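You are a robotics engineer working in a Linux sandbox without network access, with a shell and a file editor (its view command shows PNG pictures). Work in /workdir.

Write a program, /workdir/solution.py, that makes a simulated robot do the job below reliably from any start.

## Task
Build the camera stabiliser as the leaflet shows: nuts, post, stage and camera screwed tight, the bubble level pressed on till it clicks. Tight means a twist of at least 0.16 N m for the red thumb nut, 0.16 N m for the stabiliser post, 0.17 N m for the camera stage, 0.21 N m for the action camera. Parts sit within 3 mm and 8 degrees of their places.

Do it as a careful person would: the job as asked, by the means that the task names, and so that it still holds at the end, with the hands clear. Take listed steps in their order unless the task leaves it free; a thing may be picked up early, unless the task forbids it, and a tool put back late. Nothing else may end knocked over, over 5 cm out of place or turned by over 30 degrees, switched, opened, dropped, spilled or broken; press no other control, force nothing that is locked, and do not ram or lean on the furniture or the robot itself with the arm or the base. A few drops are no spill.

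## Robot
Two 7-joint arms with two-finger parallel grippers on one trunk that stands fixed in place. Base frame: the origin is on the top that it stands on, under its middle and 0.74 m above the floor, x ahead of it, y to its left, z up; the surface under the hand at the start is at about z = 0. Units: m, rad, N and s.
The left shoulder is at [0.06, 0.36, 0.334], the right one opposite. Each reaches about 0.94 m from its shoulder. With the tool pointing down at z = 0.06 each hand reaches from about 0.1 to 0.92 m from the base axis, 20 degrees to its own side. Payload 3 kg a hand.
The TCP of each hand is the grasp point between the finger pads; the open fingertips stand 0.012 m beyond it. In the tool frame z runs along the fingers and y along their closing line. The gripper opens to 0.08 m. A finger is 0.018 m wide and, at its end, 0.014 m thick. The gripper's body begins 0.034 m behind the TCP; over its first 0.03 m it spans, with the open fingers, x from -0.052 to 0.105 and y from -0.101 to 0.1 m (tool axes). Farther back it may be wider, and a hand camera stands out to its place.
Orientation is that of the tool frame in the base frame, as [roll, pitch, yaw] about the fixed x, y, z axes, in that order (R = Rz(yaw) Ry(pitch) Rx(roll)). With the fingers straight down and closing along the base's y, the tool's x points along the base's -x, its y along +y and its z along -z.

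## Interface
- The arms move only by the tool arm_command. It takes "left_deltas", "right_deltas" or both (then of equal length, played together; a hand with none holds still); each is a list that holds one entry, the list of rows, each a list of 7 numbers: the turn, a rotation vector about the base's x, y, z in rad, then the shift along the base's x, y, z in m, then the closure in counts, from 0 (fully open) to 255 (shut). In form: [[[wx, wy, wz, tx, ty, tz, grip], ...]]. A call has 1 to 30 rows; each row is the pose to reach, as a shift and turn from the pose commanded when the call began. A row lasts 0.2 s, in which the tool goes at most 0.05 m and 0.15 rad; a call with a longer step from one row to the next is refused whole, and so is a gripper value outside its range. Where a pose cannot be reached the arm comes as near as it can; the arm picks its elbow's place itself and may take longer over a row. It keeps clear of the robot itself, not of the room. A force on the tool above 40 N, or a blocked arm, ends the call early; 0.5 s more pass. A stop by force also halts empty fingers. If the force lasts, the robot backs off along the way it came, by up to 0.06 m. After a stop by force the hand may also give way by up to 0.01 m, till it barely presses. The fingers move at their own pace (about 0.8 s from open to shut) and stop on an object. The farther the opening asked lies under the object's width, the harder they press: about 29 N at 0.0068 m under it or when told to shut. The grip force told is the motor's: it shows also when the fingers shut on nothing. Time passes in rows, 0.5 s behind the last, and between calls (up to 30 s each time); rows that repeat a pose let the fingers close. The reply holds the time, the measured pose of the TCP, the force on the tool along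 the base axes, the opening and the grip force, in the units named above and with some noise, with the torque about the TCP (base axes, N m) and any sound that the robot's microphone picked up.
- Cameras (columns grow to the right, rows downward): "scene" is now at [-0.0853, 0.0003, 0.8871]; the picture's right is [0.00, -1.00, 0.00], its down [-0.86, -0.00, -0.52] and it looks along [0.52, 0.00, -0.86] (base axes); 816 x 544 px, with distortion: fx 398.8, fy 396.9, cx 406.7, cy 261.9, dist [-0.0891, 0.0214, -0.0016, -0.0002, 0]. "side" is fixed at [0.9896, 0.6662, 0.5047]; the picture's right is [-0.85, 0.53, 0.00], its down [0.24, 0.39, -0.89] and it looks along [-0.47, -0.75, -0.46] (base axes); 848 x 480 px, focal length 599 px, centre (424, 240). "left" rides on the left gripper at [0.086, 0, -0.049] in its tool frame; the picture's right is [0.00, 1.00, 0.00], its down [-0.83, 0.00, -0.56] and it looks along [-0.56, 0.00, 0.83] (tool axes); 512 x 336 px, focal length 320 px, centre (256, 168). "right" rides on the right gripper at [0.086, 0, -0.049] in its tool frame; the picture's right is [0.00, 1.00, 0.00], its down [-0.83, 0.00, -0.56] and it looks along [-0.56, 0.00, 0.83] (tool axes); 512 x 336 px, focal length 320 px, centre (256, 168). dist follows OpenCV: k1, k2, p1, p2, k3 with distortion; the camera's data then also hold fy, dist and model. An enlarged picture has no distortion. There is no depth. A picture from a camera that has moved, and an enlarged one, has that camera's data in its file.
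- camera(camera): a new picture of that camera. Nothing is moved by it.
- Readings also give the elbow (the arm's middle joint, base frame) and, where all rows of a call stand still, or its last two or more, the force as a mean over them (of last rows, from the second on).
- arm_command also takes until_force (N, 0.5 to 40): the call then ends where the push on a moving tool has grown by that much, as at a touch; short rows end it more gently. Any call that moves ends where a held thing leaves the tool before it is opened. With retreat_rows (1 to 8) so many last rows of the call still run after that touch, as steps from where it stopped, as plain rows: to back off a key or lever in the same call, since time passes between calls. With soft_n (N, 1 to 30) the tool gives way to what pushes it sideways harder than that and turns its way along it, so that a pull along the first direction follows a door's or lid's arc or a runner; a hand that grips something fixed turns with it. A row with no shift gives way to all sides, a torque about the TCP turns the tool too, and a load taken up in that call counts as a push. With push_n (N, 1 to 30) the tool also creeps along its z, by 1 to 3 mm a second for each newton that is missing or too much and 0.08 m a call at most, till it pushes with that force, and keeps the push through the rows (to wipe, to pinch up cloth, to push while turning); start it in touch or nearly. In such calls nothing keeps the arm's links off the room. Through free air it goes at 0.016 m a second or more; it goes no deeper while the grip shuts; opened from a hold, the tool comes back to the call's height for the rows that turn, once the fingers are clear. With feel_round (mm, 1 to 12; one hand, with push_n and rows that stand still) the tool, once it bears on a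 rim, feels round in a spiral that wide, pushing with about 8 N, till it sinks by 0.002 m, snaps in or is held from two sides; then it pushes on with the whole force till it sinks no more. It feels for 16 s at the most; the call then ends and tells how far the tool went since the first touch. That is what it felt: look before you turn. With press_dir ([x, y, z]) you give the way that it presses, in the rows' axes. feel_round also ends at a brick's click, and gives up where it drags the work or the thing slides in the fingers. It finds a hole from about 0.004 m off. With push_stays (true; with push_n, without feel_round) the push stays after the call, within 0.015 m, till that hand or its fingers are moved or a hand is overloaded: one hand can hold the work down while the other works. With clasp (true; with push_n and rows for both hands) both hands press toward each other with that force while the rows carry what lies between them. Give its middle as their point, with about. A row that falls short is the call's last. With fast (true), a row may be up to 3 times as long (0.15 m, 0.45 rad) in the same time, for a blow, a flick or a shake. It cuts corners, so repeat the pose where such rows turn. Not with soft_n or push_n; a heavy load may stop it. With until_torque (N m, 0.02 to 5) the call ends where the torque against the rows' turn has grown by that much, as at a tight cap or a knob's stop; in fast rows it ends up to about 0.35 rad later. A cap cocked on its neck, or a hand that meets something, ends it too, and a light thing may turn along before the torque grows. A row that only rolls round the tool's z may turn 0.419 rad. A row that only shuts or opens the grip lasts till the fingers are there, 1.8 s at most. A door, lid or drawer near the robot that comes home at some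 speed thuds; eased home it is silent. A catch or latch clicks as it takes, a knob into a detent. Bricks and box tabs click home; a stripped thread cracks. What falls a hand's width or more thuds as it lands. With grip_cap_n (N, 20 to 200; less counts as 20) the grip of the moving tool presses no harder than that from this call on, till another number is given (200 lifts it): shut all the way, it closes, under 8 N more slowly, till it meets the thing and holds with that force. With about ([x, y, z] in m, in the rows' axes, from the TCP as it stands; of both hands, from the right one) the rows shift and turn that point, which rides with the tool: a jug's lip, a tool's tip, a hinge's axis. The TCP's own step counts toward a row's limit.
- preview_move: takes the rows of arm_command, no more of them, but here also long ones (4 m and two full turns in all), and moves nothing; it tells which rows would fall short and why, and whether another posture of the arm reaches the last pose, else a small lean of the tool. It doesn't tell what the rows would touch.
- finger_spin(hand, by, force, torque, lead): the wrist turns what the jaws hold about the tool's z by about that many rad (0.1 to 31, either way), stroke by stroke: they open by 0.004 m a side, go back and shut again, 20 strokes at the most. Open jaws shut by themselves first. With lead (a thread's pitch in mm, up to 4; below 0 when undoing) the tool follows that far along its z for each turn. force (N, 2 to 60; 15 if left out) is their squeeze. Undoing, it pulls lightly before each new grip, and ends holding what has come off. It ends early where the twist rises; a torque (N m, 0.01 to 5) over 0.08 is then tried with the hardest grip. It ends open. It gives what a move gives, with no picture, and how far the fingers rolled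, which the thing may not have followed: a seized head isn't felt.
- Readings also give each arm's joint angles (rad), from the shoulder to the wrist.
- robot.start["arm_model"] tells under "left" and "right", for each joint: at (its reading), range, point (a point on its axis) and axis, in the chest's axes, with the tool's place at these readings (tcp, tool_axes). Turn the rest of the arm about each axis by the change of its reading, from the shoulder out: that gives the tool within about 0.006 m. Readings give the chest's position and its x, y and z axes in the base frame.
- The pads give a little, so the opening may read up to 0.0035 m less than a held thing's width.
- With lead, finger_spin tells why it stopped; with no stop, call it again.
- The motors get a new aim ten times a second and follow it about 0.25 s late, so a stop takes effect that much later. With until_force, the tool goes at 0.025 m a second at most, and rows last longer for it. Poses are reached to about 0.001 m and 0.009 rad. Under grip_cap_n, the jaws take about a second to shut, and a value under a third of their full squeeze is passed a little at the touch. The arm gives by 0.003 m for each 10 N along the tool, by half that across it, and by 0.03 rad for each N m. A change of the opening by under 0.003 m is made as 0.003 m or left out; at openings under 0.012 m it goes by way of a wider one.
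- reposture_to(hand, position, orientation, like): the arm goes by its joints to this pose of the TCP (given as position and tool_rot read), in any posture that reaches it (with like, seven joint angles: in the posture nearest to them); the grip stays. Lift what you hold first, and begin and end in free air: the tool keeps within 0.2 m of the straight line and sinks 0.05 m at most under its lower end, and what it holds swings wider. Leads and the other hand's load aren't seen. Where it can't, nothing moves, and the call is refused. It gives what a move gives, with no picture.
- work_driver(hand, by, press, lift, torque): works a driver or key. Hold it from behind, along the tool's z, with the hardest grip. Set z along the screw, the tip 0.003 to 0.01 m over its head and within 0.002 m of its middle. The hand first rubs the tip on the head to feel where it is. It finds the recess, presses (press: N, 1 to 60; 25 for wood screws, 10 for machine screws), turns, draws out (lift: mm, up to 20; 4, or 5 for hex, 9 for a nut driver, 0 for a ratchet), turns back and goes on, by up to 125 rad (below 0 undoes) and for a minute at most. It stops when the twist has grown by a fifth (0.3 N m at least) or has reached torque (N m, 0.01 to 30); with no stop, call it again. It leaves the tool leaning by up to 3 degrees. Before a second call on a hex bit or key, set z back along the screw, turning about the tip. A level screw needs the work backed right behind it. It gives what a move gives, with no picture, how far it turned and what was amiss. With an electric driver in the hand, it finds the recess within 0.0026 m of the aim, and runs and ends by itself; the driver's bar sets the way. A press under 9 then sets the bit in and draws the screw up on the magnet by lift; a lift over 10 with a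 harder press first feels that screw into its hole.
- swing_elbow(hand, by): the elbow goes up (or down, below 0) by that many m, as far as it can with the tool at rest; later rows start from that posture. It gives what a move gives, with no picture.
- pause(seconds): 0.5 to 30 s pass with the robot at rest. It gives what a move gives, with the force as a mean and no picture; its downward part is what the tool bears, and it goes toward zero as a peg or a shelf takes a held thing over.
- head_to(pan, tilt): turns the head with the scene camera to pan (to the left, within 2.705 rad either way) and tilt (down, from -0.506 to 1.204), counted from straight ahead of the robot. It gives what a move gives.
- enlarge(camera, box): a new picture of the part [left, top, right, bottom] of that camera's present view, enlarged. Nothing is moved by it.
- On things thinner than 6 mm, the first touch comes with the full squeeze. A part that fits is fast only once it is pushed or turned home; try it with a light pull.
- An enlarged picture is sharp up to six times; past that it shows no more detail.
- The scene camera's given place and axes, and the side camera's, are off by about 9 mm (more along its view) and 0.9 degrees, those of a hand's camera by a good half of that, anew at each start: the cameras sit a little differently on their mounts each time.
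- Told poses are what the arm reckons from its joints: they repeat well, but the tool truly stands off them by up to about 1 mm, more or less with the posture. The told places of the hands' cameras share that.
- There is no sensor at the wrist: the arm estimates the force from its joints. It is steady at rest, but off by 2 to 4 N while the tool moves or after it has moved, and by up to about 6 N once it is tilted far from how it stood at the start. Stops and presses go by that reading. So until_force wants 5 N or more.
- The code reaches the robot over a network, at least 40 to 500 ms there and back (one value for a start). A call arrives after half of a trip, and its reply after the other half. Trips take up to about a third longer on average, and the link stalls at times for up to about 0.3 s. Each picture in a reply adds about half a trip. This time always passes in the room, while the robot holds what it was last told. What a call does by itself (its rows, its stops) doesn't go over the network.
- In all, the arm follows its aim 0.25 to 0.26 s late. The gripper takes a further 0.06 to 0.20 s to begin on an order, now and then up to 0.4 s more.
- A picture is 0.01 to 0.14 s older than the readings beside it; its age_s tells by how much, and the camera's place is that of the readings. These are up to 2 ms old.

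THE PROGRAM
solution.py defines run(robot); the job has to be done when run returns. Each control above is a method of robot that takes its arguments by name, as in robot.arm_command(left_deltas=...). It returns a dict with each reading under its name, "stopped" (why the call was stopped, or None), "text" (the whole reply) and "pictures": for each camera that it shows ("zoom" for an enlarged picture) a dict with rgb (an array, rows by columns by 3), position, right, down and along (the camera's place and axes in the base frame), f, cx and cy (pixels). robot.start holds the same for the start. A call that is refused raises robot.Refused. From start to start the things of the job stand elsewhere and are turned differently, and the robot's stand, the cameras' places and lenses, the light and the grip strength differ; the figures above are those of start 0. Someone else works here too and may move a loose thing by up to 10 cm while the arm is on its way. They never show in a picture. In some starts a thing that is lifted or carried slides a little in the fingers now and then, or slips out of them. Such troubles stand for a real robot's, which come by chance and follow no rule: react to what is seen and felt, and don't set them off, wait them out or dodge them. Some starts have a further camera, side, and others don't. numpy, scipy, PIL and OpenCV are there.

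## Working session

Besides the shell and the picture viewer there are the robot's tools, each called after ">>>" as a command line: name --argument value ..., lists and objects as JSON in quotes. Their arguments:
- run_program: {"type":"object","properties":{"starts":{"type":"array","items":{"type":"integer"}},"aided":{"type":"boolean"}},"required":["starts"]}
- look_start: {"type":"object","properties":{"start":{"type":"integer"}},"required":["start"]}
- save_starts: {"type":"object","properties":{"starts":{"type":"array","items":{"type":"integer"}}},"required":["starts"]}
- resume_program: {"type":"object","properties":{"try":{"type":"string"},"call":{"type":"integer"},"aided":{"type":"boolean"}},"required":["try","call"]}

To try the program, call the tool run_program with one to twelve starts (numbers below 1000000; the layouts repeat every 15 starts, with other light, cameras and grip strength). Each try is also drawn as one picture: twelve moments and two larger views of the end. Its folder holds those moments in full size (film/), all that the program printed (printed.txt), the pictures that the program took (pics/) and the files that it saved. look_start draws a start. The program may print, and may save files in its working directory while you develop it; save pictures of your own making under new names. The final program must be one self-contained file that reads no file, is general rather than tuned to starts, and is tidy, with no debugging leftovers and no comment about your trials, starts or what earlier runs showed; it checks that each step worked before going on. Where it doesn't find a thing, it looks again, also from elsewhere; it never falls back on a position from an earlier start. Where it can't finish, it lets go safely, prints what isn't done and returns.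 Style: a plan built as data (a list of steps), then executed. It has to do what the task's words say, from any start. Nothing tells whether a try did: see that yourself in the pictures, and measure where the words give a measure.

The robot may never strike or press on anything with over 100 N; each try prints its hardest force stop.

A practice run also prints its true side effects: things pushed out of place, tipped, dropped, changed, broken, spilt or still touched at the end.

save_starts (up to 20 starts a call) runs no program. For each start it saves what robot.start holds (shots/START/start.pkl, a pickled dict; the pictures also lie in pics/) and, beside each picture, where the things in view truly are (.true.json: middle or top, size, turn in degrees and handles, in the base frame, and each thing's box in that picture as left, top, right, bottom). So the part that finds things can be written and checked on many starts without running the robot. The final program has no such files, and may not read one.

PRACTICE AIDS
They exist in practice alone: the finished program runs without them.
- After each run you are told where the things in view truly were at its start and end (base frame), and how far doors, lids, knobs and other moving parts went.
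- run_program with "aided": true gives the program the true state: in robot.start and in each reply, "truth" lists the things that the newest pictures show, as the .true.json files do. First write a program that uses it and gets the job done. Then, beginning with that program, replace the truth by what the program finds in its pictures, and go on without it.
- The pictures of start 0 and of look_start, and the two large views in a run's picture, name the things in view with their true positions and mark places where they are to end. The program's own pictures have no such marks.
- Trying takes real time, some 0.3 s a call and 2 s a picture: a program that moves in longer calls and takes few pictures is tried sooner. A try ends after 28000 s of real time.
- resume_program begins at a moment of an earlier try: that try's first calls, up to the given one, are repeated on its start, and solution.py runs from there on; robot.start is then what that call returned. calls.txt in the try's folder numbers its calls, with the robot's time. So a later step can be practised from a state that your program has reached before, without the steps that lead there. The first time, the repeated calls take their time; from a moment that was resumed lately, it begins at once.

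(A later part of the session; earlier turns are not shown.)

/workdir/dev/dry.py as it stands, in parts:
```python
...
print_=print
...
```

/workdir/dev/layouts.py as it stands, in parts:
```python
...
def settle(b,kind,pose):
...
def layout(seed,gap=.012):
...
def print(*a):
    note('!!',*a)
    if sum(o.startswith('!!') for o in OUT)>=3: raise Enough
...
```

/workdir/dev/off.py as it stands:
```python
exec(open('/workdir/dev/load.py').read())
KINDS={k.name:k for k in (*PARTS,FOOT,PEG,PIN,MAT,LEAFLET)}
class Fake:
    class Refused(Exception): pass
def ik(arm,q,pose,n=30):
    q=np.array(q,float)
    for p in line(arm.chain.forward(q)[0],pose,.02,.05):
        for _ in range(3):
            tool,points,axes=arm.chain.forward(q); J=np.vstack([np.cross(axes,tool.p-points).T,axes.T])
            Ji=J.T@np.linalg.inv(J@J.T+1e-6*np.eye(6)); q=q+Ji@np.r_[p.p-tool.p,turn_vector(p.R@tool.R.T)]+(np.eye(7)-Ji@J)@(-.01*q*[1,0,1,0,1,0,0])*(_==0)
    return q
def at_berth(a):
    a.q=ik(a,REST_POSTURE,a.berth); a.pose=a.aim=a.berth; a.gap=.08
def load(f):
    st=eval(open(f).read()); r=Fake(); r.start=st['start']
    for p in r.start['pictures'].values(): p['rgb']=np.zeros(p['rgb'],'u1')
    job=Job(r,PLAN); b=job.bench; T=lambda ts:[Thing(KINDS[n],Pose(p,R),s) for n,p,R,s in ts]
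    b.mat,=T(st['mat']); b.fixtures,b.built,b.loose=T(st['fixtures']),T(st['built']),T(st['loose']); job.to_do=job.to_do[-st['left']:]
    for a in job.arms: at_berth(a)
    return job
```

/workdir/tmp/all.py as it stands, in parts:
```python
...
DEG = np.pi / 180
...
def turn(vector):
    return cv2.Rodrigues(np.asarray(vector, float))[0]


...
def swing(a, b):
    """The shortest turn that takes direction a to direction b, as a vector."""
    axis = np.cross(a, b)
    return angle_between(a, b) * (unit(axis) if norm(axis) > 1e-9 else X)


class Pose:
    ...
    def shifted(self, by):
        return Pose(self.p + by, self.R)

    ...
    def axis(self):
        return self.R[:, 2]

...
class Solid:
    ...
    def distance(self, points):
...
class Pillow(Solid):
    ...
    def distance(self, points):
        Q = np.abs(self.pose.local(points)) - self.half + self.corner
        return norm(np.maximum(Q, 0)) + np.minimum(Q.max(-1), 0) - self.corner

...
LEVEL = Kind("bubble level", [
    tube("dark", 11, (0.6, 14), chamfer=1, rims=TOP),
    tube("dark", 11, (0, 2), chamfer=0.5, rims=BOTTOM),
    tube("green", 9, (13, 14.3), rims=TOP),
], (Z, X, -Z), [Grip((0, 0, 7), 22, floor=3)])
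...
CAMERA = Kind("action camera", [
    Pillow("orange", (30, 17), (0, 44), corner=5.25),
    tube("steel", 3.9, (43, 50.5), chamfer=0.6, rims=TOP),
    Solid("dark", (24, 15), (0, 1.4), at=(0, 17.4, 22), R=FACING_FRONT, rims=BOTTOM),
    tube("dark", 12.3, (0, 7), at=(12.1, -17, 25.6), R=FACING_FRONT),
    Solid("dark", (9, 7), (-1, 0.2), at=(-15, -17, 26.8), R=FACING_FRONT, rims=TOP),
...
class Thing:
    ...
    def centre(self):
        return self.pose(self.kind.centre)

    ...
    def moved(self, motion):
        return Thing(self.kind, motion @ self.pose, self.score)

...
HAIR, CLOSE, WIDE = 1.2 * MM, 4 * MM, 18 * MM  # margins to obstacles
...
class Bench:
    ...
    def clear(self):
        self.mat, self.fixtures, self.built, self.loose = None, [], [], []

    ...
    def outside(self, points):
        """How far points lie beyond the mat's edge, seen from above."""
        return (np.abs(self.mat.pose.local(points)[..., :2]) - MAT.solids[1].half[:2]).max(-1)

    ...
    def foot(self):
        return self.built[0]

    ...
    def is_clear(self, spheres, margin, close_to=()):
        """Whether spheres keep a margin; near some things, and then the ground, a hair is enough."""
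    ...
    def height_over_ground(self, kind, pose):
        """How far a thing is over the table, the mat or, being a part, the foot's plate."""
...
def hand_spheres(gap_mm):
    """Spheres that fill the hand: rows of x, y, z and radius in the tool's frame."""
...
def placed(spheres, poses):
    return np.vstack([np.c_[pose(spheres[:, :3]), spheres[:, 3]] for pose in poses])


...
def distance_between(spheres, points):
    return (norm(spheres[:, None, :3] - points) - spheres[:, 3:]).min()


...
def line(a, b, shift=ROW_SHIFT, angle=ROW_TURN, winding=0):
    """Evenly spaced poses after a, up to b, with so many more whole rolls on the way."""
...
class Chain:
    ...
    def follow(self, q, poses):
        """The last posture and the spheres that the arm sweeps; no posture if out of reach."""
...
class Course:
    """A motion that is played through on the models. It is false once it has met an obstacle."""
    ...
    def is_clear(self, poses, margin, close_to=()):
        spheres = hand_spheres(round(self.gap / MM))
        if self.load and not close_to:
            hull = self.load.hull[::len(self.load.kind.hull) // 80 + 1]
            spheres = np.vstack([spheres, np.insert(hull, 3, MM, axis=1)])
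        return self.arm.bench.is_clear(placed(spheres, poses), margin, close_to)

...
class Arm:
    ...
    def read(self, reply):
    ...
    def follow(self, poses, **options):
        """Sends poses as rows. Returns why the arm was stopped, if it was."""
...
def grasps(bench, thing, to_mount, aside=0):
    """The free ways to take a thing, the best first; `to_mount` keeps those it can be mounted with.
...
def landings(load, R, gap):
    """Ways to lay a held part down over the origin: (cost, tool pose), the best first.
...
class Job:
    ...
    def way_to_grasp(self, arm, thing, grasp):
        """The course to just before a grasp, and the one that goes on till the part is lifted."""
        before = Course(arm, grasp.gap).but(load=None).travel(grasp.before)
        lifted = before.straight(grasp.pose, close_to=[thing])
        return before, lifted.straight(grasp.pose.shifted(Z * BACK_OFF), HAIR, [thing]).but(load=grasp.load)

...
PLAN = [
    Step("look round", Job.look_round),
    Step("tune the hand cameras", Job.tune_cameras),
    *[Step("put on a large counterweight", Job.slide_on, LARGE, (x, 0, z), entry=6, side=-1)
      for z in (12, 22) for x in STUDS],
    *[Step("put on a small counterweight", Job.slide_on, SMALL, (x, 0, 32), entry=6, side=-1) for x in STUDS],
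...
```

```bash
cd /workdir; cat dev/dry.py; cat tmp/lay_*.txt | grep -E "^(34|46|25|11|26|50|99|105) " | cut -c1-1500
```

```text
exec(open('/workdir/dev/off.py').read())
import traceback
def fit(*a,**k): return Pose()
def likeness(*a,**k): return .5
def slide(view,t,*a): t.score=1-abs(t.pose.p[2])*.1-abs(wrapped(t.pose.yaw-(J.pending or t).pose.yaw))*.01
class V:
    def in_sight(s,p,o): return np.ones(len(p),bool)
def snap(s,p):
    v=V(); v.tool=s.pose; v.pose=s.pose@s.lens; v.eye=v.pose.p; return v
Arm.snap=snap
def examine(s,arm,t):
    f=s.look(arm,around(t.centre,.12),.17+1.5*t.kind.radius,t); s.look(arm,around(t.centre,.03),.13+1.5*t.kind.radius,t,f)
    if t.pose.tilt<4*DEG: t.pose=t.pose.turned(swing(t.pose.axis,Z),t.centre)
    t.pose=t.pose.shifted(-Z*s.bench.height_over_ground(t.kind,t.pose)*(t.pose.p[2]<.05))
Eyes.examine=examine; Eyes.calibrate=lambda s,a:None
def survey(s):
    for a in s.arms: a.park()
Eyes.relate=lambda s,p,v:p; Eyes.survey=survey; Eyes.search=lambda s,k:None
OUT=[]
def note(*a): OUT.append(' '.join(map(str,a)))
_g=Job.grip
def grip(s,arm,t,g,c):
    s.robot.width=g.width-.001; s.robot.rolled=0; note(arm.side[0]+':%s@%d,%d/t%.0f lean%.0f m%.0f'%(t.kind.name.split()[-1][:4],*t.centre[:2]*1000,t.pose.tilt/DEG,angle_between(g.pose.axis,-Z)/DEG,g.margin*1000)) if VERB or t.pose.tilt>.9 or g.margin<.01 or t.kind is HANDLE else 0
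    return _g(s,arm,t,g,c)
Job.grip=grip
_l=Job.lay_down
def lay_down(s,arm):
    _l(s,arm); t=s.bench.loose[-1]; note('-> %d,%d/t%.0f'%(*t.centre[:2]*1000,t.pose.tilt/DEG))
Job.lay_down=lay_down
_t=Job.thread_on
def thread_on(s,arm,st):
    if st.kind is HANDLE: note('[handle yaw %.0f tool %s]'%(wrapped(arm.load.moved(arm.pose).pose.yaw-s.bench.foot.pose.yaw)/DEG,arm.pose.axis.round(1)))
    return _t(s,arm,st)
Job.thread_on=thread_on
def reply(a,stopped=None):
    return {a.side+'_position':a.true.p,a.side+'_tool_rot':Rotation.from_matrix(a.true.R).as_euler('xyz'),a.side+'_joint angles':a.tq,a.side+'_finger_gap':a.tgap,a.side+'_wrist_force':[0,0,-20],a.side+'_ft_torque':[0,0,.3*(a.tgap==getattr(J.robot,'width',0) and J.robot.rolled>J.to_do[0].turns*2*np.pi>0)],'text':'click','stopped':stopped}
def arm_command(s,**k):
    a=next(a for a in J.arms if a.side+'_deltas' in k); base=a.true; stopped=None
    for r in k[a.side+'_deltas'][0]:
        p=Pose(base.p+r[3:6],turn(r[:3])@base.R); roll=lean_and_roll(a.true,p)[1]
        if 'until_torque' in k:
            s.rolled+=roll
            if s.rolled>J.to_do[0].turns*2*np.pi>0: stopped='torque'; break
        a.tq=ik(a,a.tq,p); a.true=p; a.low=min(a.low,a.chain.forward(a.tq)[1][3][2])
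        if ((a.tq<a.chain.range[:,0])|(a.tq>a.chain.range[:,1])).any() and not OUT[-1].startswith('LIMIT'): note('LIMIT',a.tq.round(1),p.p.round(2))
        a.tgap=s.width if r[6]==255 else .08*(1-r[6]/255)
    return reply(a,stopped)
def reposture_to(s,hand,**k):
    a=next(a for a in J.arms if a.side==hand); a.tq=ik(a,REST_POSTURE,a.berth); a.true=a.berth; return reply(a)
Fake.arm_command=arm_command; Fake.reposture_to=reposture_to
VERB='-v' in sys.argv
print_=print
def print(*a): note('!!',*a)
def start(f):
    global J
    J=load(f); OUT.clear(); note(f.split('/')[1])
    for a in J.arms: a.tgap=.08; a.low=1; a.read(J.robot.reposture_to(hand=a.side))
    return J
if __name__=='__main__' and not globals().get('LIB'):
  for f in [a for a in sys.argv[1:] if a[0]!='-']:
    start(f); t0=time.time()
    try: J.carry_out()
    except Exception: note(traceback.format_exc())
    print_(*OUT,'| left',len(J.to_do),'elbow %.2f %.2f'%tuple(a.low for a in J.arms),'cpu %.0f'%(time.time()-t0),flush=True)
26 -> 491,-106/t0 -> 491,-106/t0 -> 491,-106/t0 -> 491,-106/t0 -> 491,-106/t0 !! put on a large counterweight: found no way to take the large counterweight LIMIT [-0.3 -0.1  0.8  2.3  0.1  0.9 -3.7] [ 0.49 -0.11  0.28] -> 491,-106/t0 -> 491,-106/t0 -> 491,-106/t0 -> 491,-106/t0 -> 491,-106/t0 !! put on a large counterweight: found no way to take the large counterweight -> 536,-151/t0 -> 491,-106/t0 -> 536,-151/t0 -> 491,-106/t0 -> 491,-106/t0 !! put on a large counterweight: found no way to take the large counterweight [([478.0, -230.0, 17.0], [0.0, 0.0, 1.0]), ([624.0, -214.0, 17.0], [0.0, 0.0, 1.0]), ([429.0, -291.0, 5.0], [0.0, 0.0, 1.0]), ([492.0, -107.0, 17.0], [-0.0, 0.0, 1.0])] | left 19 cpu 849
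34 -> 536,-206/t0 l:hand@550,195/t90 lean0 m10 [handle yaw -165 tool [ 0.3 -1.  -0. ]] l:came@321,312/t90 lean40 m18 -> 579,200/t90 l:came@579,200/t90 lean0 m18 -> 579,200/t90 l:came@579,200/t90 lean0 m18 -> 579,200/t90 l:came@579,200/t90 lean0 m18 -> 579,200/t90 l:came@579,200/t90 lean0 m18 -> 579,200/t90 !! screw on the camera: found no way to take the action camera l:came@579,200/t90 lean0 m18 -> 579,200/t90 l:came@579,200/t90 lean0 m18 -> 579,200/t90 l:came@579,200/t90 lean0 m18 -> 579,200/t90 l:came@579,200/t90 lean0 m18 -> 579,200/t90 l:came@579,200/t90 lean0 m18 -> 579,200/t90 !! screw on the camera: found no way to take the action camera l:came@579,200/t90 lean0 m18 -> 579,200/t90 l:came@579,200/t90 lean0 m18 -> 579,200/t90 l:came@579,200/t90 lean0 m18 -> 579,200/t90 l:came@579,200/t90 lean0 m18 -> 579,200/t90 l:came@579,200/t90 lean0 m18 -> 579,200/t90 !! screw on the camera: found no way to take the action camera [([579.0, 201.0, 39.0], [0.62, 0.78, -0.0])] | left 4 cpu 78
46 -> 541,-226/t0 -> 529,-184/t0 -> 561,233/t0 l:hand@494,275/t90 lean10 m18 -> 427,-232/t90 r:hand@427,-232/t90 lean0 m18 [handle yaw -15 tool [ 0.3  1.  -0. ]] -> 560,309/t0 l:came@351,239/t90 lean10 m10 -> 609,155/t90 l:came@609,155/t90 lean0 m18 -> 609,155/t90 l:came@609,155/t90 lean0 m18 -> 609,155/t90 l:came@609,155/t90 lean0 m18 -> 609,155/t90 l:came@609,155/t90 lean0 m18 -> 609,155/t90 -> 561,308/t0 !! screw on the camera: found no way to take the action camera l:came@609,155/t90 lean0 m18 -> 579,200/t90 l:came@579,200/t90 lean0 m18 -> 579,200/t90 l:came@579,200/t90 lean0 m18 -> 579,200/t90 l:came@579,200/t90 lean0 m18 -> 579,200/t90 l:came@579,200/t90 lean0 m18 -> 579,200/t90 !! screw on the camera: found no way to take the action camera l:came@579,200/t90 lean0 m18 -> 579,200/t90 l:came@579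,200/t90 lean0 m18 -> 579,200/t90 l:came@579,200/t90 lean0 m18 -> 579,200/t90 l:came@579,200/t90 lean0 m18 -> 579,200/t90 l:came@579,200/t90 lean0 m18 -> 579,200/t90 !! screw on the camera: found no way to take the action camera [([579.0, 201.0, 36.0], [0.45, 0.89, -0.0])] | left 4 cpu 218
50 -> 521,-166/t0 -> 521,-166/t0 -> 521,-166/t0 -> 521,-166/t0 -> 521,-166/t0 !! put on a large counterweight: found no way to take the large counterweight -> 596,-106/t0 -> 626,-181/t0 -> 626,-181/t0 -> 626,-181/t0 -> 626,-181/t0 !! put on a large counterweight: found no way to take the large counterweight -> 521,-166/t0 -> 521,-166/t0 -> 521,-166/t0 -> 521,-166/t0 -> 521,-166/t0 !! put on a large counterweight: found no way to take the large counterweight [([405.0, -264.0, 11.0], [0.21, 0.21, 0.95]), ([370.0, -211.0, 17.0], [0.0, 0.0, 1.0]), ([627.0, -182.0, 17.0], [0.0, 0.0, 1.0]), ([522.0, -167.0, 17.0], [0.0, 0.0, 1.0])] | left 19 cpu 557
11 -> 511,-141/t0 -> 529,-189/t0 l:hand@494,395/t90 lean0 m18 -> 427,-102/t90 l:hand@427,-102/t90 lean0 m18 [handle yaw -165 tool [ 0.3 -1.  -0. ]] l:coll@593,64/t0 lean10 m4 -> 380,-56/t0 !! screw on the camera: found no way to take the action camera !! screw on the camera: found no way to take the action camera !! screw on the camera: found no way to take the action camera [([331.0, 195.0, 26.0], [0.37, 0.87, -0.32])] | left 4 cpu 42
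25 -> 567,-311/t0 l:hand@604,87/t90 lean0 m18 [handle yaw -165 tool [ 0.3 -1.  -0. ]] l:came@379,50/t90 lean10 m10 -> 579,290/t90 l:came@579,290/t90 lean0 m18 -> 579,290/t90 l:came@579,290/t90 lean0 m18 -> 579,290/t90 l:came@579,290/t90 lean0 m18 -> 579,290/t90 l:came@579,290/t90 lean0 m18 -> 579,290/t90 -> 546,203/t0 !! screw on the camera: found no way to take the action camera l:came@579,290/t90 lean0 m18 -> 594,290/t90 l:came@594,290/t90 lean0 m18 -> 594,290/t90 l:came@594,290/t90 lean0 m18 -> 594,290/t90 l:came@594,290/t90 lean0 m18 -> 594,290/t90 l:came@594,290/t90 lean0 m18 -> 594,290/t90 -> 546,203/t0 !! screw on the camera: found no way to take the action camera l:came@594,290/t90 lean0 m18 -> 594,290/t90 l:came@594,290/t90 lean0 m18 -> 594,290/t90 l:came@594,290/t90 lean0 m18 -> 594,290/t90 l:came@594,290/t90 lean0 m18 -> 594,290/t90 l:came@594,290/t90 lean0 m18 -> 594,290/t90 -> 546,203/t0 !! screw on the camera: found no way to take the action camera [([594.0, 291.0, 36.0], [0.45, 0.89, 0.0])] | left 4 cpu 223
99 -> 566,-411/t0 -> 566,-411/t0 -> 506,-411/t0 -> 506,-411/t0 -> 506,-411/t0 !! put on a large counterweight: found no way to take the large counterweight -> 566,-321/t0 -> 566,-321/t0 -> 566,-321/t0 -> 596,-366/t0 -> 566,-321/t0 !! put on a large counterweight: found no way to take the large counterweight -> 596,-366/t0 -> 566,-321/t0 -> 566,-321/t0 -> 566,-321/t0 -> 566,-321/t0 !! put on a large counterweight: found no way to take the large counterweight [([398.0, -348.0, 17.0], [0.0, 0.0, 1.0]), ([574.0, -503.0, 5.0], [0.0, 0.0, 1.0]), ([506.0, -411.0, 17.0], [-0.0, -0.0, 1.0]), ([566.0, -321.0, 17.0], [-0.0, 0.0, 1.0])] | left 19 cpu 483
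105 -> 566,-336/t0 l:hand@492,68/t90 lean0 m10 [handle yaw -165 tool [ 0.3 -1.  -0. ]] l:came@556,247/t88 lean52 m18 -> 593,190/t0 !! press on the bubble level: found no way to take the bubble level !! press on the bubble level: found no way to take the bubble level !! press on the bubble level: found no way to take the bubble level [([332.0, 195.0, 7.0], [-0.0, 0.0, 1.0])] | left 3 cpu 38
```

```bash
cd /workdir; cat > tmp/lw.py <<'E'
LIB2=1
exec(open('/workdir/dev/layouts.py').read())
for seed in (26,50,99):
    b=layout(seed); print_(seed,b.foot.pose.p.round(3),b.foot.pose.yaw/DEG)
    for st in PLAN[2:4]:
        seat=J.seat(st); print_(' seat',seat.p.round(3),[(t.kind.name,round(float(t.distance(seat.p+Z*.02)),3),round(t.top,3)) for t in b.loose if t.distance(seat.p+Z*.02)<.12])
E
python tmp/lw.py; cat > tmp/cam.py <<'E'
LIB2=1
exec(open('/workdir/dev/layouts.py').read())
b=layout(34); b.loose=[]
for up in CAMERA.rests:
    R=turn(swing(up,Z)); pose=Pose(np.array([.5,.25,0])-R@CAMERA.centre,R); t=Thing(CAMERA,pose.shifted(-Z*b.height_over_ground(CAMERA,pose))); b.loose=[t]
    s=settle(b,CAMERA,t.pose)
    res={}
    for g in grasps(b,t,False):
        L=landings(g.load,g.pose.R,g.gap)
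        for c,tool in L:
            u=tuple(CAMERA.ups[np.argmax(CAMERA.ups@g.load.moved(tool).pose.R[2])].round(2))
            k=(g.width,u); res[k]=min(res.get(k,99),c+g.cost)
    print_(up.round(2),'settles to',s.R[2].round(2),'com h %.1f'%(t.centre[2]*1000-12))
    for k,v in sorted(res.items(),key=lambda kv:kv[1])[:7]: print_('    ',k[0],np.array(k[1]),'%.2f'%v)
E
python tmp/cam.py
```

```text
26 [0.494 0.101 0.012] 90.13466286921204
 seat [0.493 0.173 0.024] [('gimbal handle', 0.043, np.float64(0.092)), ('camera stage', 0.059, np.float64(0.04))]
 seat [0.494 0.029 0.024] [('small counterweight', 0.075, np.float64(0.021))]
50 [0.494 0.101 0.012] 90.13466286921204
 seat [0.493 0.173 0.024] [('gimbal handle', 0.042, np.float64(0.092)), ('bearing ring', 0.112, np.float64(0.02)), ('top collar', 0.092, np.float64(0.023))]
 seat [0.494 0.029 0.024] [('gimbal handle', 0.114, np.float64(0.092)), ('large counterweight', 0.062, np.float64(0.022)), ('small counterweight', 0.059, np.float64(0.021))]
99 [ 0.496 -0.1    0.012] 89.83105098048556
 seat [ 0.496 -0.028  0.024] [('gimbal handle', 0.038, np.float64(0.092)), ('large counterweight', 0.095, np.float64(0.022)), ('top collar', 0.096, np.float64(0.023)), ('bubble level', 0.077, np.float64(0.026))]
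 seat [ 0.496 -0.172  0.024] [('large counterweight', 0.084, np.float64(0.022)), ('small counterweight', 0.075, np.float64(0.021)), ('small counterweight', 0.049, np.float64(0.021)), ('bubble level', 0.084, np.float64(0.026))]
[0. 0. 1.] settles to [0.   0.02 1.  ] com h 25.4
     0.0415 [0. 0. 1.] 0.00
     0.0345 [0. 0. 1.] 0.17
     0.06 [0. 0. 1.] 0.70
     0.0415 [1. 0. 0.] 5.65
     0.0345 [1. 0. 0.] 5.87
     0.06 [ 0. -1.  0.] 5.94
     0.0345 [-1.  0.  0.] 6.35
[0.24 0.97 0.  ] settles to [ 0.27  0.96 -0.  ] com h 20.1
     0.06 [0. 0. 1.] 2.01
     0.044 [0.24 0.97 0.  ] 4.71
     0.044 [0.45 0.89 0.  ] 4.84
     0.044 [0.62 0.78 0.  ] 4.97
     0.044 [1. 0. 0.] 5.51
     0.06 [0.24 0.97 0.  ] 6.62
     0.06 [0.45 0.89 0.  ] 7.78
[0.45 0.89 0.  ] settles to [0.27 0.96 0.  ] com h 23.6
     0.044 [0.45 0.89 0.  ] 4.71
     0.044 [0.62 0.78 0.  ] 4.84
     0.044 [0.24 0.97 0.  ] 4.84
     0.044 [1. 0. 0.] 5.38
     0.06 [0.24 0.97 0.  ] 7.64
     0.06 [0.45 0.89 0.  ] 7.71
     0.06 [0.62 0.78 0.  ] 8.58
[0.62 0.78 0.  ] settles to [ 0.27  0.96 -0.  ] com h 27.3
     0.044 [0.62 0.78 0.  ] 4.71
     0.044 [0.45 0.89 0.  ] 4.84
     0.044 [0.24 0.97 0.  ] 4.97
     0.044 [1. 0. 0.] 5.25
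[-0. -1. -0.] settles to [ 0. -1.  0.] com h 20.7
     0.044 [ 0. -1.  0.] 4.71
     0.06 [ 0. -1.  0.] 5.59
     0.044 [1. 0. 0.] 5.65
     0.06 [ 0.   -0.43 -0.9 ] 8.76
[1. 0. 0.] settles to [1. 0. 0.] com h 30.0
     0.0415 [0. 0. 1.] 1.90
     0.0415 [1. 0. 0.] 4.71
     0.044 [1. 0. 0.] 5.33
     0.0415 [0.62 0.78 0.  ] 5.54
     0.044 [ 0. -1.  0.] 5.89
     0.044 [0.62 0.78 0.  ] 6.01
     0.044 [0.45 0.89 0.  ] 6.17
[-1. -0. -0.] settles to [-1.  0.  0.] com h 30.0
     0.0345 [0. 0. 1.] 1.03
     0.0415 [0. 0. 1.] 1.37
     0.0345 [-1.  0.  0.] 4.71
     0.044 [-1.  0.  0.] 5.80
     0.0415 [-1.  0.  0.] 5.87
     0.044 [ 0. -1.  0.] 6.08
     0.0345 [ 0.   -0.43 -0.9 ] 10.12
[ 0.    0.43 -0.9 ] settles to [ 0.02  0.52 -0.85] com h 22.7
     0.06 [0.24 0.97 0.  ] 6.18
     0.0415 [1. 0. 0.] 6.61
     0.0345 [1. 0. 0.] 6.64
     0.06 [ 0.    0.43 -0.9 ] 8.61
     0.0345 [-1.  0.  0.] 8.86
     0.0345 [ 0.   -0.43 -0.9 ] 9.45
     0.0345 [ 0.    0.43 -0.9 ] 9.48
[-0.   -0.43 -0.9 ] settles to [-0.   -0.55 -0.84] com h 25.6
     0.0345 [-1.  0.  0.] 6.34
     0.0415 [1. 0. 0.] 6.47
     0.0345 [1. 0. 0.] 6.64
     0.0415 [-1.  0.  0.] 8.11
     0.06 [ 0.    0.43 -0.9 ] 8.62
     0.06 [ 0.   -0.43 -0.9 ] 8.78
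     0.0345 [ 0.    0.43 -0.9 ] 9.21
```

```bash
cd /workdir; grep -n -i -B6 -A4 "force" runs/030_start93/log.txt | grep -i -B8 -A5 "above\|40 N\|stop" | head -70 | cut -c1-230; cat runs/030_start93/printed.txt | head -20; cat dev/fl.py
```

```text
116-   60  115.6   . r  n3 g0 p [481.6  71.1 124.5] yaw -0.3 tilt 0.3 F [1.7, -0.2, -0.4] T [0.15, 0.1, -0.03] gap 80.0 gf 0 el 0.57 q  
--
124-   65  129.5    . r  n13 g0 p [320.1 -48.7  92.5] yaw -150.1 tilt 0.1 F [1.5, -0.1, 1.4] T [0.05, 0.04, 0.09] gap 80.0 gf 0 el 0.59 q [-0.5  0.5  1.2  2.6 -1.   0.6 -2.1] 
125-   66  129.5    large counterweight [315.  -53.1   0. ] yaw 1.7 tilt 0.0 s0.55 | err [ 0.  -0.1  0. ] true yaw 48.0 tilt 0
126-   66  129.5   > grip right large counterweight  
127-   67  132.7    . r  n3 g63 p [314.5 -53.4  68.3] yaw -163.4 tilt 0.3 F [1.5, 1.4, -0.1] T [-0.15, -0.04, 0.14] gap 60.0 gf 0 el 0.59 q  
128-   68  132.7    likeness grip 0.65 large counterweight [314.8 -53.4  -0.1] yaw 1.7 tilt 0.0 s0.55 | err [-0.2 -0.4 -0.1] true yaw 48.0 tilt 0
129-   69  133.8    . r  n1 g63 p [314.8 -53.1  58.6] yaw -163.3 tilt 0.2 F [0.5, -0.4, -0.1] T [-0.03, -0.03, 0.29] gap 60.0 gf 0 el 0.59 q  
130:   70  136.2    . r  n5 g63 _force=8 p [314.7 -53.6  22.2] yaw -163.3 tilt 0.3 F [2.5, 0.2, -0.3] T [-0.09, 0.11, -0.04] gap 60.0 gf 0 el 0.56 q  stops so far: 1, the hardest at 40 N | stopped in row 5: the force on the tool p
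131:   71  137.2    . r  n3 g63 _force=8 p [314.4 -54.3  22. ] yaw -163.3 tilt 0.4 F [2.5, -0.3, -0.3] T [0.07, 0.12, -0.15] gap 60.0 gf 1 el 0.56 q  stops so far: 1, the hardest at 40 N | stopped in row 2: F was asked; the comman
132-   71  137.2    FAILED the fingers met something on their way to the large counterweight
133-   71  137.2   FAILED the fingers met something on their way to the large counterweight
134-   71  137.2  > free_hands
135-   72  138.4   . r  n1 g25 p [314.4 -54.2  22. ] yaw -163.3 tilt 0.4 F [2.5, 0.2, 0.3] T [0.04, 0.26, 0.1] gap 72.0 gf 0 el 0.56 q  stops so far: 1, the hardest at 40 N
--
165-   81  159.0    large counterweight [ 303.5 -109.3    0. ] yaw 0.6 tilt 0.0 s0.53 | err [-0.5 -0.3  0. ] true yaw 46.0 tilt 0
166-   81  159.0   > restage right large counterweight
167-   81  159.0    > grip right large counterweight  
168-   82  163.6     . r  n9 g63 p [ 313.8 -109.1   68.6] yaw -179.1 tilt 9.9 F [0.8, 1.4, 0.0] T [-0.15, -0.06, 0.07] gap 60.0 gf 0 el 0.64 q [ 0.3  0.1  0.4  2.8  0.1  0.4 -2.6] stops so far: 1, the hardest at 40 N
169-   83  163.6     likeness grip 0.64 large counterweight [ 303.5 -109.7   -0. ] yaw 0.6 tilt 0.0 s0.53 | err [-0.5 -0.7 -0. ] true yaw 46.0 tilt 0
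170-   84  164.8     . r  n1 g63 p [ 312.1 -109.2   58.6] yaw -179.2 tilt 9.9 F [0.4, 1.1, -0.2] T [-0.01, 0.14, 0.09] gap 60.0 gf 0 el 0.63 q  stops so far: 1, the hardest at 40 N
171:   85  167.2     . r  n5 g63 _force=8 p [ 304.5 -109.6   14.2] yaw -179.2 tilt 10.0 F [0.1, 0.8, 0.4] T [-0.09, -0.14, 0.11] gap 60.0 gf 0 el 0.60 q  stops so far: 1, the hardest at 40 N
172-   86  168.9     . r  n1 g255 p [ 304.9 -109.7   14.4] yaw -179.2 tilt 9.9 F [0.1, 0.6, 0.7] T [-0.15, -0.12, 0.1] gap 44.8 gf 40 el 0.60 q  stops so far: 1, the hardest at 40 N
173-   86  168.9     grasp [ 305.2 -109.3   14.4] yaw 0.6 tilt 170.0 gap 60 margin 18 cost 0.37 load [ 1.1  0.  14.5] yaw 0.2 tilt 170.1
174-   87  170.2    . r  n3 g255 p [ 304.6 -109.9   33.6] yaw -179.3 tilt 10.0 F [-0.1, -1.3, -1.3] T [-0.02, -0.15, 0.04] gap 44.8 gf 40 el 0.62 q  stops so far: 1, the hardest at 40 N
175-   88  171.3    . r  n2 g255 p [ 304.1 -110.2   68.9] yaw -179.3 tilt 10.0 F [1.8, -0.4, -0.5] T [-0.04, 0.08, -0.12] gap 44.8 gf 40 el 0.64 q  stops so far: 1, the hardest at 40 N
176-   89  171.3    likeness measure_load 0.67 large counterweight [ 302.9 -110.6   54.7] yaw 0.5 tilt 0.2 s0.53 | err [-0.1 -0.6 -0.3] true yaw 46.0 tilt 0
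177-   89  171.3    likeness measure_load 0.24 large counterweight [ 303.5 -111.    53.2] yaw 0.2 tilt 7.3 s0.53 | err [ 0.4 -0.3 -1.9] true yaw 46.0 tilt 0
178-   89  171.3    likeness measure_load 0.28 large counterweight [ 302.8 -109.    44.7] yaw 0.5 tilt 2.6 s0.53 | err [ -0.2   0.7 -10.3] true yaw 46.0 tilt 0
179-   89  171.3    > lay_down right
180-   90  173.9     . r  n7 g255 p [ 537.7 -205.8   62.1] yaw -179.2 tilt 9.9 F [0.7, 1.3, -1.0] T [-0.12, -0.08, 0.13] gap 44.8 gf 40 el 0.59 q  stops so far: 1, the hardest at 40 N
181:   91  176.0     . r  n4 g255 _force=8 p [ 537.8 -205.1   27.5] yaw -179.2 tilt 9.9 F [0.6, 1.3, -1.5] T [-0.24, -0.07, 0.13] gap 44.8 gf 40 el 0.57 q  stops so far: 1, the hardest at 40 N
182-   92  177.0     . r  n1 g73 p [ 537.8 -205.1   27.5] yaw -179.2 tilt 9.9 F [0.6, 1.1, -0.2] T [-0.28, -0.07, 0.15] gap 56.8 gf 0 el 0.57 q  stops so far: 1, the hardest at 40 N
183-   93  178.3     . r  n3 g73 p [ 547.3 -204.9   81.7] yaw -179.2 tilt 9.9 F [-0.3, -0.2, 0.6] T [-0.06, -0.14, -0.09] gap 56.8 gf 0 el 0.59 q  stops so far: 1, the hardest at 40 N
184-   93  178.3   > examine right large counterweight
185-   94  184.1    . r  n24 g0 p [ 507.3 -206.3  136.9] yaw 0.3 tilt 0.2 F [1.5, 1.2, -0.6] T [-0.12, 0.13, 0.09] gap 80.0 gf 0 el 0.64 q [ 0.5  0.1 -0.2  2.5  0.1  0.5  0.3] stops so far: 1, the hardest at 40 N
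186-   96  187.9    . r  n13 g0 p [ 536.  -211.1  104. ] yaw 90.4 tilt 0.2 F [1.4, 0.3, 0.6] T [-0.05, 0.1, -0.05] gap 80.0 gf 0 el 0.62 q [ 0.4  0.3 -0.   2.4  0.   0.5 -1.3] stops so far: 1, the hardest at 40 N
187-   97  187.9    large counterweight [ 536.7 -204.9   12. ] yaw -1.0 tilt 0.0 s0.54 | err [-0.3  0.1  0. ] true yaw 46.0 tilt 0
188-   97  187.9   > grip right large counterweight  
189-   98  190.2    . r  n2 g63 p [ 536.5 -205.1   80.2] yaw 89.3 tilt 0.2 F [0.9, 1.4, 0.1] T [-0.4, 0.02, 0.07] gap 60.0 gf 0 el 0.60 q  stops so far: 1, the hardest at 40 N
190-   99  190.2    likeness grip 0.66 large counterweight [ 536.6 -205.    11.9] yaw -1.0 tilt 0.0 s0.54 | err [-0.4 -0.  -0.1] true yaw 46.0 tilt 0
191-  100  191.4    . r  n1 g63 p [ 535.8 -205.2   70.1] yaw 89.3 tilt 0.2 F [1.8, 2.3, 0.2] T [-0.33, 0.11, 0.05] gap 60.0 gf 0 el 0.60 q  stops so far: 1, the hardest at 40 N
192:  101  193.8    . r  n5 g63 _force=8 p [ 536.4 -205.    25.3] yaw 89.3 tilt 0.3 F [1.9, 0.9, -0.4] T [-0.08, 0.05, 0.13] gap 60.0 gf 0 el 0.57 q  stops so far: 1, the hardest at 40 N
193-  102  195.6    . r  n1 g255 p [ 536.3 -205.    25.3] yaw 89.3 tilt 0.3 F [1.6, 1.0, -0.3] T [-0.09, 0.05, 0.11] gap 44.6 gf 40 el 0.57 q  stops so far: 1, the hardest at 40 N
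194-  102  195.6    grasp [ 536.7 -204.9   25.5] yaw -91.0 tilt 180.0 gap 60 margin 18 cost 0.26 load [-0.   0.  13.4] yaw -89.7 tilt 179.7
195-  103  197.0   . r  n3 g255 p [ 535.6 -205.2   44.9] yaw 89.3 tilt 0.3 F [0.2, 1.0, -2.9] T [-0.24, 0.02, 0.05] gap 44.6 gf 40 el 0.59 q  stops so far: 1, the hardest at 40 N
196-  104  198.1   . r  n2 g255 p [ 536.3 -205.1   80.7] yaw 89.3 tilt 0.3 F [1.6, 0.1, -2.3] T [-0.08, -0.06, -0.07] gap 44.6 gf 40 el 0.61 q  stops so far: 1, the hardest at 40 N
--
201-  106  201.6    likeness measure_load 0.61 large counterweight [494.2 -71.7 110.8] yaw -90.0 tilt 0.7 s0.54 | err [ 0.2  0.3 -0.2] true yaw -43.0 tilt 0
202-  106  201.6    likeness measure_load 0.13 large counterweight [494.8 -71.8 102. ] yaw -90.0 tilt 3.0 s0.54 | err [ 0.6  0.2 -9. ] true yaw -43.0 tilt 0
203-  106  201.6    work 0.83 [495.1  -0.1  12. ] yaw 89.9 tilt 0.0
204-  106  201.6    tip [495.  -72.1  65.8] home [494.8 -72.4  37.4] yaw -179.7 tilt 179.6 load [-0.1  0.4 13.4] yaw -89.7 tilt 179.6 foot [495.1  -0.1  12. ] yaw 89.9 tilt 0.0
205-  107  203.7   . r  n5 g255 p [494.2 -72.4  82.1] yaw 0.2 tilt 0.4 F [1.5, 0.4, -1.4] T [-0.04, 0.02, 0.16] gap 44.6 gf 40 el 0.60 q  stops so far: 1, the hardest at 40 N
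206-  108  205.1   . r  n4 g255 p [494.8 -72.3  81.9] yaw 0.2 tilt 0.4 F [1.2, 1.4, -1.0] T [-0.29, 0.1, 0.25] gap 44.6 gf 40 el 0.60 q  stops so far: 1, the hardest at 40 N
207:  109  207.6   . r  n9 g255 _force=8 p [494.6 -72.2  37.5] yaw 0.2 tilt 0.4 F [1.5, 1.2, -0.6] T [-0.16, 0.12, 0.09] gap 44.6 gf 40 el 0.57 q [ 0.8  0.5 -0.2  2.3  0.2  0.4  0.4] stops so far: 1, the hardest at 40 N
208-  110  208.7  . r  n1 g74 p [494.6 -71.9  37.5] yaw 0.5 tilt 0.4 F [1.5, 0.8, 0.4] T [-0.08, 0.05, 0.06] gap 56.6 gf 0 el 0.57 q  stops so far: 1, the hardest at 40 N
209-  111  209.9  . r  n3 g74 p [494.3 -71.8  92.4] yaw 0.6 tilt 0.4 F [0.9, 0.6, 0.7] T [-0.05, -0.14, 0.01] gap 56.6 gf 0 el 0.60 q  stops so far: 1, the hardest at 40 N
210-  111  209.9  > sight right  large counterweight
211-  112  211.2   . r  n2 g0 p [482.2 -72.9 124.5] yaw 0.0 tilt 0.1 F [0.7, 0.5, -0.8] T [-0.22, 0.01, 0.17] gap 79.6 gf 0 el 0.62 q  stops so far: 1, the hardest at 40 N
--
218-  116  217.9    . r  n13 g0 p [ 641.  -282.7  104.4] yaw 90.3 tilt 0.1 F [0.6, 0.2, 0.3] T [-0.25, -0.16, 0.0] gap 79.6 gf 0 el 0.58 q [ 0.2  0.5 -0.1  2.1  0.1  0.6 -1.5] stops so far: 1, the hardest at 40 N
219-  117  217.9    large counterweight [ 640.8 -275.9   12. ] yaw -178.4 tilt 0.0 s0.44 | err [-0.2  0.1  0. ] true yaw 5.0 tilt 0
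220-  117  217.9   > grip right large counterweight  
221-  118  220.1    . r  n2 g63 p [ 640.8 -275.5   80. ] yaw 91.7 tilt 0.1 F [-0.6, 0.7, -1.7] T [-0.1, -0.32, 0.08] gap 59.6 gf 0 el 0.57 q  stops so far: 1, the hardest at 40 N
222-  119  220.1    likeness grip 0.63 large counterweight [ 640.6 -276.    12. ] yaw -178.4 tilt 0.0 s0.44 | err [-0.4  0.  -0. ] true yaw 5.0 tilt 0
223-  120  221.2    . r  n1 g63 p [ 640.7 -275.6   70.5] yaw 91.7 tilt 0.1 F [1.4, 2.3, -0.5] T [-0.35, -0.01, -0.03] gap 59.6 gf 0 el 0.56 q  stops so far: 1, the hardest at 40 N
224:  121  223.7    . r  n5 g63 _force=8 p [ 640.5 -276.3   25.2] yaw 91.7 tilt 0.1 F [0.1, 1.3, -0.1] T [-0.05, -0.06, 0.24] gap 59.6 gf 0 el 0.54 q  stops so far: 1, the hardest at 40 N
225-  122  225.3    . r  n1 g255 p [ 640.4 -276.2   25.3] yaw 91.7 tilt 0.1 F [0.3, 1.2, 0.1] T [0.0, -0.06, 0.25] gap 45.4 gf 40 el 0.54 q  stops so far: 1, the hardest at 40 N
226-  122  225.3    grasp [ 640.8 -275.9   25.5] yaw -88.4 tilt 180.0 gap 60 margin 18 cost 0.26 load [-0.2 -0.  13.3] yaw 90.1 tilt 179.9
227-  123  226.6   . r  n3 g255 p [ 640.7 -276.3   45.4] yaw 91.7 tilt 0.1 F [1.4, 0.7, -2.1] T [0.02, 0.03, 0.03] gap 45.4 gf 40 el 0.55 q  stops so far: 1, the hardest at 40 N
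put on a large counterweight: the fingers met something on their way to the large counterweight
left 0 t 1417.5 wall 3333
import sys,re
# usage: fl.py run from to [width]  : compact log between calls, without survey listings
run,a,b=sys.argv[1],int(sys.argv[2]),int(sys.argv[3]); w=int(sys.argv[4]) if len(sys.argv)>4 else 210
skip=None
for l in open('/workdir/runs/%s/log.txt'%run):
    m=re.match(r' *(\d+) +[\d.]+ ( *)(.*)',l)
    if not m or not a<=int(m[1])<=b: continue
    t=m[3]
    if t.startswith(('> survey','> search','> calibrate','> first')): skip=len(m[2])
    elif skip is not None and len(m[2])<=skip: skip=None
    if skip is not None and re.search(r' s[01]\.\d\d',t) and not t.startswith(('work','like')): continue
    t=re.sub(r' T \[.*?\]','',t) if '-T' not in sys.argv else t
    t=re.sub(r'; the commanded pose.*?(?=\||$)','',t); t=re.sub(r' +',' ',t).replace('[ ','[').replace(' ]',']').replace('counterweight','cw').replace('stabiliser ','')
    print(m[1],t[:w])
```

```bash
cd /workdir; cat > tmp/l2.py <<'E'
LIB2=1
exec(open('/workdir/dev/layouts.py').read())
for seed,kind in ((105,LEVEL),(11,CAMERA)):
    b=layout(seed); t=[t for t in b.loose if t.kind is kind][0]; print_(seed,t.centre.round(3),'outside',b.outside(t.centre),'leaflet',b.fixtures[0].distance(t.centre),b.foot.pose.p.round(3))
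    b.loose=[t]
    G=grasps(b,t,False); print_(len(G),[(round(g.margin,3),g.pose.axis.round(2).tolist(),g.pose.R[:,1].round(2).tolist()) for g in G[:6]])
    for a in J.arms: print_(a.side,[bool(J.way_to_grasp(a,t,g)[1]) for g in G[:20]],[len(landings(g.load,g.pose.R,g.gap)) for g in G[:20]])
    f=b.fixtures; b.fixtures=f[1:]; print_('no leaflet',len(grasps(b,t,False))); b.fixtures=f
    for k in range(2,19):
        st=PLAN[k]
        if st.seat and st.kind is kind: break
        if st.seat: b.built.append(Thing(st.kind,J.seat(st)))
    G=grasps(b,t,False); print_('built',len(G))
    for a in J.arms: print_(a.side,[bool(J.way_to_grasp(a,t,g)[1]) for g in G[:20]])
E
python tmp/l2.py
```

```text
105 [0.332 0.195 0.007] outside 0.012104170218490917 leaflet 0.04508404769612487 [ 0.496 -0.1    0.012]
1 [(0.004, [-0.34, -0.06, -0.94], [0.18, -0.98, 0.0])]
right [False] [1]
left [False] [1]
no leaflet 9
built 1
right [False]
left [False]
11 [0.331 0.195 0.026] outside 0.013862175594913428 leaflet 0.07484631807049463 [0.494 0.101 0.012]
24 [(0.018, [0.2, 0.25, -0.95], [-0.59, -0.74, -0.32]), (0.018, [0.06, 0.35, -0.93], [-0.59, -0.74, -0.32]), (0.018, [0.06, 0.35, -0.93], [0.59, 0.74, 0.32]), (0.018, [-0.08, 0.45, -0.89], [-0.59, -0.74, -0.32]), (0.018, [-0.08, 0.45, -0.89], [0.59, 0.74, 0.32]), (0.018, [-0.22, 0.53, -0.82], [0.59, 0.74, 0.32])]
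right [False, False, False, False, False, False, False, False, False, False, False, False, False, False, False, False, False, False, False, False] [20, 20, 16, 20, 20, 20, 20, 20, 15, 20, 16, 13, 16, 19, 11, 16, 19, 13, 15, 14]
left [False, False, False, False, False, False, False, False, False, False, False, False, False, False, False, False, False, False, False, False] [20, 20, 16, 20, 20, 20, 20, 20, 15, 20, 16, 13, 16, 19, 11, 16, 19, 13, 15, 14]
no leaflet 37
built 22
right [False, False, False, False, False, False, False, False, False, False, False, False, False, False, False, False, False, False, False, False]
left [False, False, False, False, False, False, False, False, False, False, False, False, False, False, False, False, False, False, False, False]
```

```bash
cd /workdir; cat > tmp/l3.py <<'E'
LIB2=1
exec(open('/workdir/dev/layouts.py').read())
def why(self, goal, margin=CLOSE, close_to=(), winding=0):
    if not self: return 'dead'
    if not self.is_clear([goal], margin, close_to): return 'goal'
    if not self.is_clear(line(self.pose, goal, 0.01, 0.08, winding), margin, close_to): return 'line'
    rows = line(self.pose, goal, winding=winding)
    q, links = self.arm.chain.follow(self.q, rows)
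    if q is None:
        q=self.q
        for r in rows:
            q2,_=self.arm.chain.follow(q,[r])
            if q2 is None: return 'reach',q.round(1).tolist(),r.p.round(2).tolist()
            q=q2
    hand = placed(hand_spheres(80)[::3], rows)
    if not self.arm.bench.is_clear(links, margin): return 'links'
    if not distance_between(hand, self.own_base) > 0.11: return 'base'
    if not distance_between(np.vstack([hand, links]), self.other_arm) > 0.135: return 'other'
    return 'ok'
_s=Course.straight; LOG=[]
def straight(s,*a,**k):
    r=_s(s,*a,**k)
    if s and not r: LOG.append(why(s,*a,**k))
    return r
Course.straight=straight
print_(J.arms[1].chain.range.round(2) if 0 else '')
for seed,kind in ((105,LEVEL),(11,CAMERA)):
    b=layout(seed); t=[t for t in b.loose if t.kind is kind][0]; b.loose=[t]
    print_(J.arms[1].chain.range.round(2).tolist(), b.fixtures[0].pose.p, b.fixtures[0].pose.yaw)
    for g in grasps(b,t,False)[:6]:
        for a in J.arms:
            LOG.clear(); J.way_to_grasp(a,t,g); print_(a.side,g.pose.axis.round(1),round(g.pose.yaw/DEG),LOG[-4:])
E
python tmp/l3.py | cut -c1-330
python - <<'E'
import json,glob,numpy as np
P={}
for s in range(15):
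    fs=glob.glob('/workdir/shots/%d/pics/*scene*.true.json'%s)
    if not fs: print('no',s); continue
    T=json.load(open(fs[0])); T=T['things'] if isinstance(T,dict) and 'things' in T else T
    if s==0: print(str(T)[:600])
E
```

```text
[[-2.86, 2.86], [-1.73, 1.73], [-2.86, 2.86], [0.1, 3.04], [-2.86, 2.86], [-0.58, 3.12], [-3.65, 2.08]] [0.279 0.043 0.   ] 1.5195120207697035
right [-0.3 -0.1 -0.9] 11 ['line', ('reach', [-0.2, -0.5, 0.6, 2.7, 0.4, 1.1, 1.9], [0.35, -0.17, 0.22]), 'line', 'links']
left [-0.3 -0.1 -0.9] 11 [('reach', [-0.4, -0.5, 0.3, 2.9, 0.2, 0.9, 1.8], [0.35, 0.37, 0.19]), 'links']
[[-2.86, 2.86], [-1.73, 1.73], [-2.86, 2.86], [0.1, 3.04], [-2.86, 2.86], [-0.58, 3.12], [-3.65, 2.08]] [0.259 0.024 0.   ] 1.5650563963734647
right [ 0.2  0.2 -0.9] -39 [('reach', [0.1, -0.8, -0.2, 3.0, -0.1, 1.0, -0.4], [0.35, -0.34, 0.27]), ('reach', [-0.3, -0.8, 0.2, 2.9, 0.2, 1.0, 1.2], [0.35, -0.36, 0.27])]
left [ 0.2  0.2 -0.9] -39 [('reach', [-0.4, -0.7, -0.0, 2.9, -0.1, 0.9, 0.8], [0.35, 0.46, 0.26]), ('reach', [-0.0, -0.8, -0.4, 2.9, -0.4, 0.9, -0.9], [0.35, 0.45, 0.26])]
right [ 0.1  0.4 -0.9] -35 [('reach', [0.2, -0.8, -0.2, 2.9, -0.0, 1.0, -0.5], [0.35, -0.31, 0.25]), ('reach', [-0.2, -0.8, 0.3, 3.0, 0.5, 1.0, 1.6], [0.35, -0.28, 0.24])]
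left [ 0.1  0.4 -0.9] -35 [('reach', [-0.4, -0.7, 0.1, 2.9, -0.1, 0.9, 1.0], [0.35, 0.43, 0.24]), ('reach', [0.0, -0.8, -0.3, 2.9, -0.4, 0.9, -1.0], [0.35, 0.44, 0.25])]
right [ 0.1  0.4 -0.9] 145 [('reach', [-0.1, -0.8, -0.0, 2.9, 0.1, 1.0, 0.4], [0.35, -0.33, 0.26]), ('reach', [0.4, -0.8, -0.4, 2.9, -0.2, 1.0, -1.4], [0.35, -0.32, 0.26])]
left [ 0.1  0.4 -0.9] 145 [('reach', [-0.2, -0.7, -0.1, 2.9, -0.2, 0.9, 0.0], [0.35, 0.43, 0.25]), ('reach', [-0.6, -0.8, 0.3, 2.9, 0.1, 0.9, 2.0], [0.35, 0.45, 0.26])]
right [-0.1  0.4 -0.9] -32 ['line']
left [-0.1  0.4 -0.9] -32 [('reach', [-0.4, -0.7, 0.2, 2.9, -0.1, 0.9, 1.2], [0.35, 0.41, 0.23]), 'line']
right [-0.1  0.4 -0.9] 148 ['line']
left [-0.1  0.4 -0.9] 148 [('reach', [-0.1, -0.7, -0.0, 2.9, -0.3, 0.9, 0.1], [0.35, 0.39, 0.22]), ('reach', [-0.6, -0.7, 0.3, 2.9, 0.1, 0.9, 1.9], [0.35, 0.46, 0.26])]
right [-0.2  0.5 -0.8] 152 ['line']
left [-0.2  0.5 -0.8] 152 ['line']
[{'name': 'large counterweight', 'centre': [0.311, -0.319, 0.005], 'size': [0.046, 0.044, 0.01], 'yaw': -131.0, 'tilt': 0, 'foot_top_z': [0.0, 0.01], 'box': [529, 306, 549, 324]}, {'name': 'large counterweight', 'centre': [0.411, -0.161, 0.017], 'size': [0.046, 0.044, 0.01], 'yaw': -104.0, 'tilt': 0, 'foot_top_z': [0.012, 0.022], 'box': [462, 268, 480, 285]}, {'name': 'small counterweight', 'centre': [0.495, -0.149, 0.017], 'size': [0.036, 0.034, 0.009], 'yaw': 82.0, 'tilt': 0, 'foot_top_z': [0.012, 0.021], 'box': [456, 242, 471, 255]}, {'name': 'large counterweight', 'centre': [0.621, -0.231,
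```

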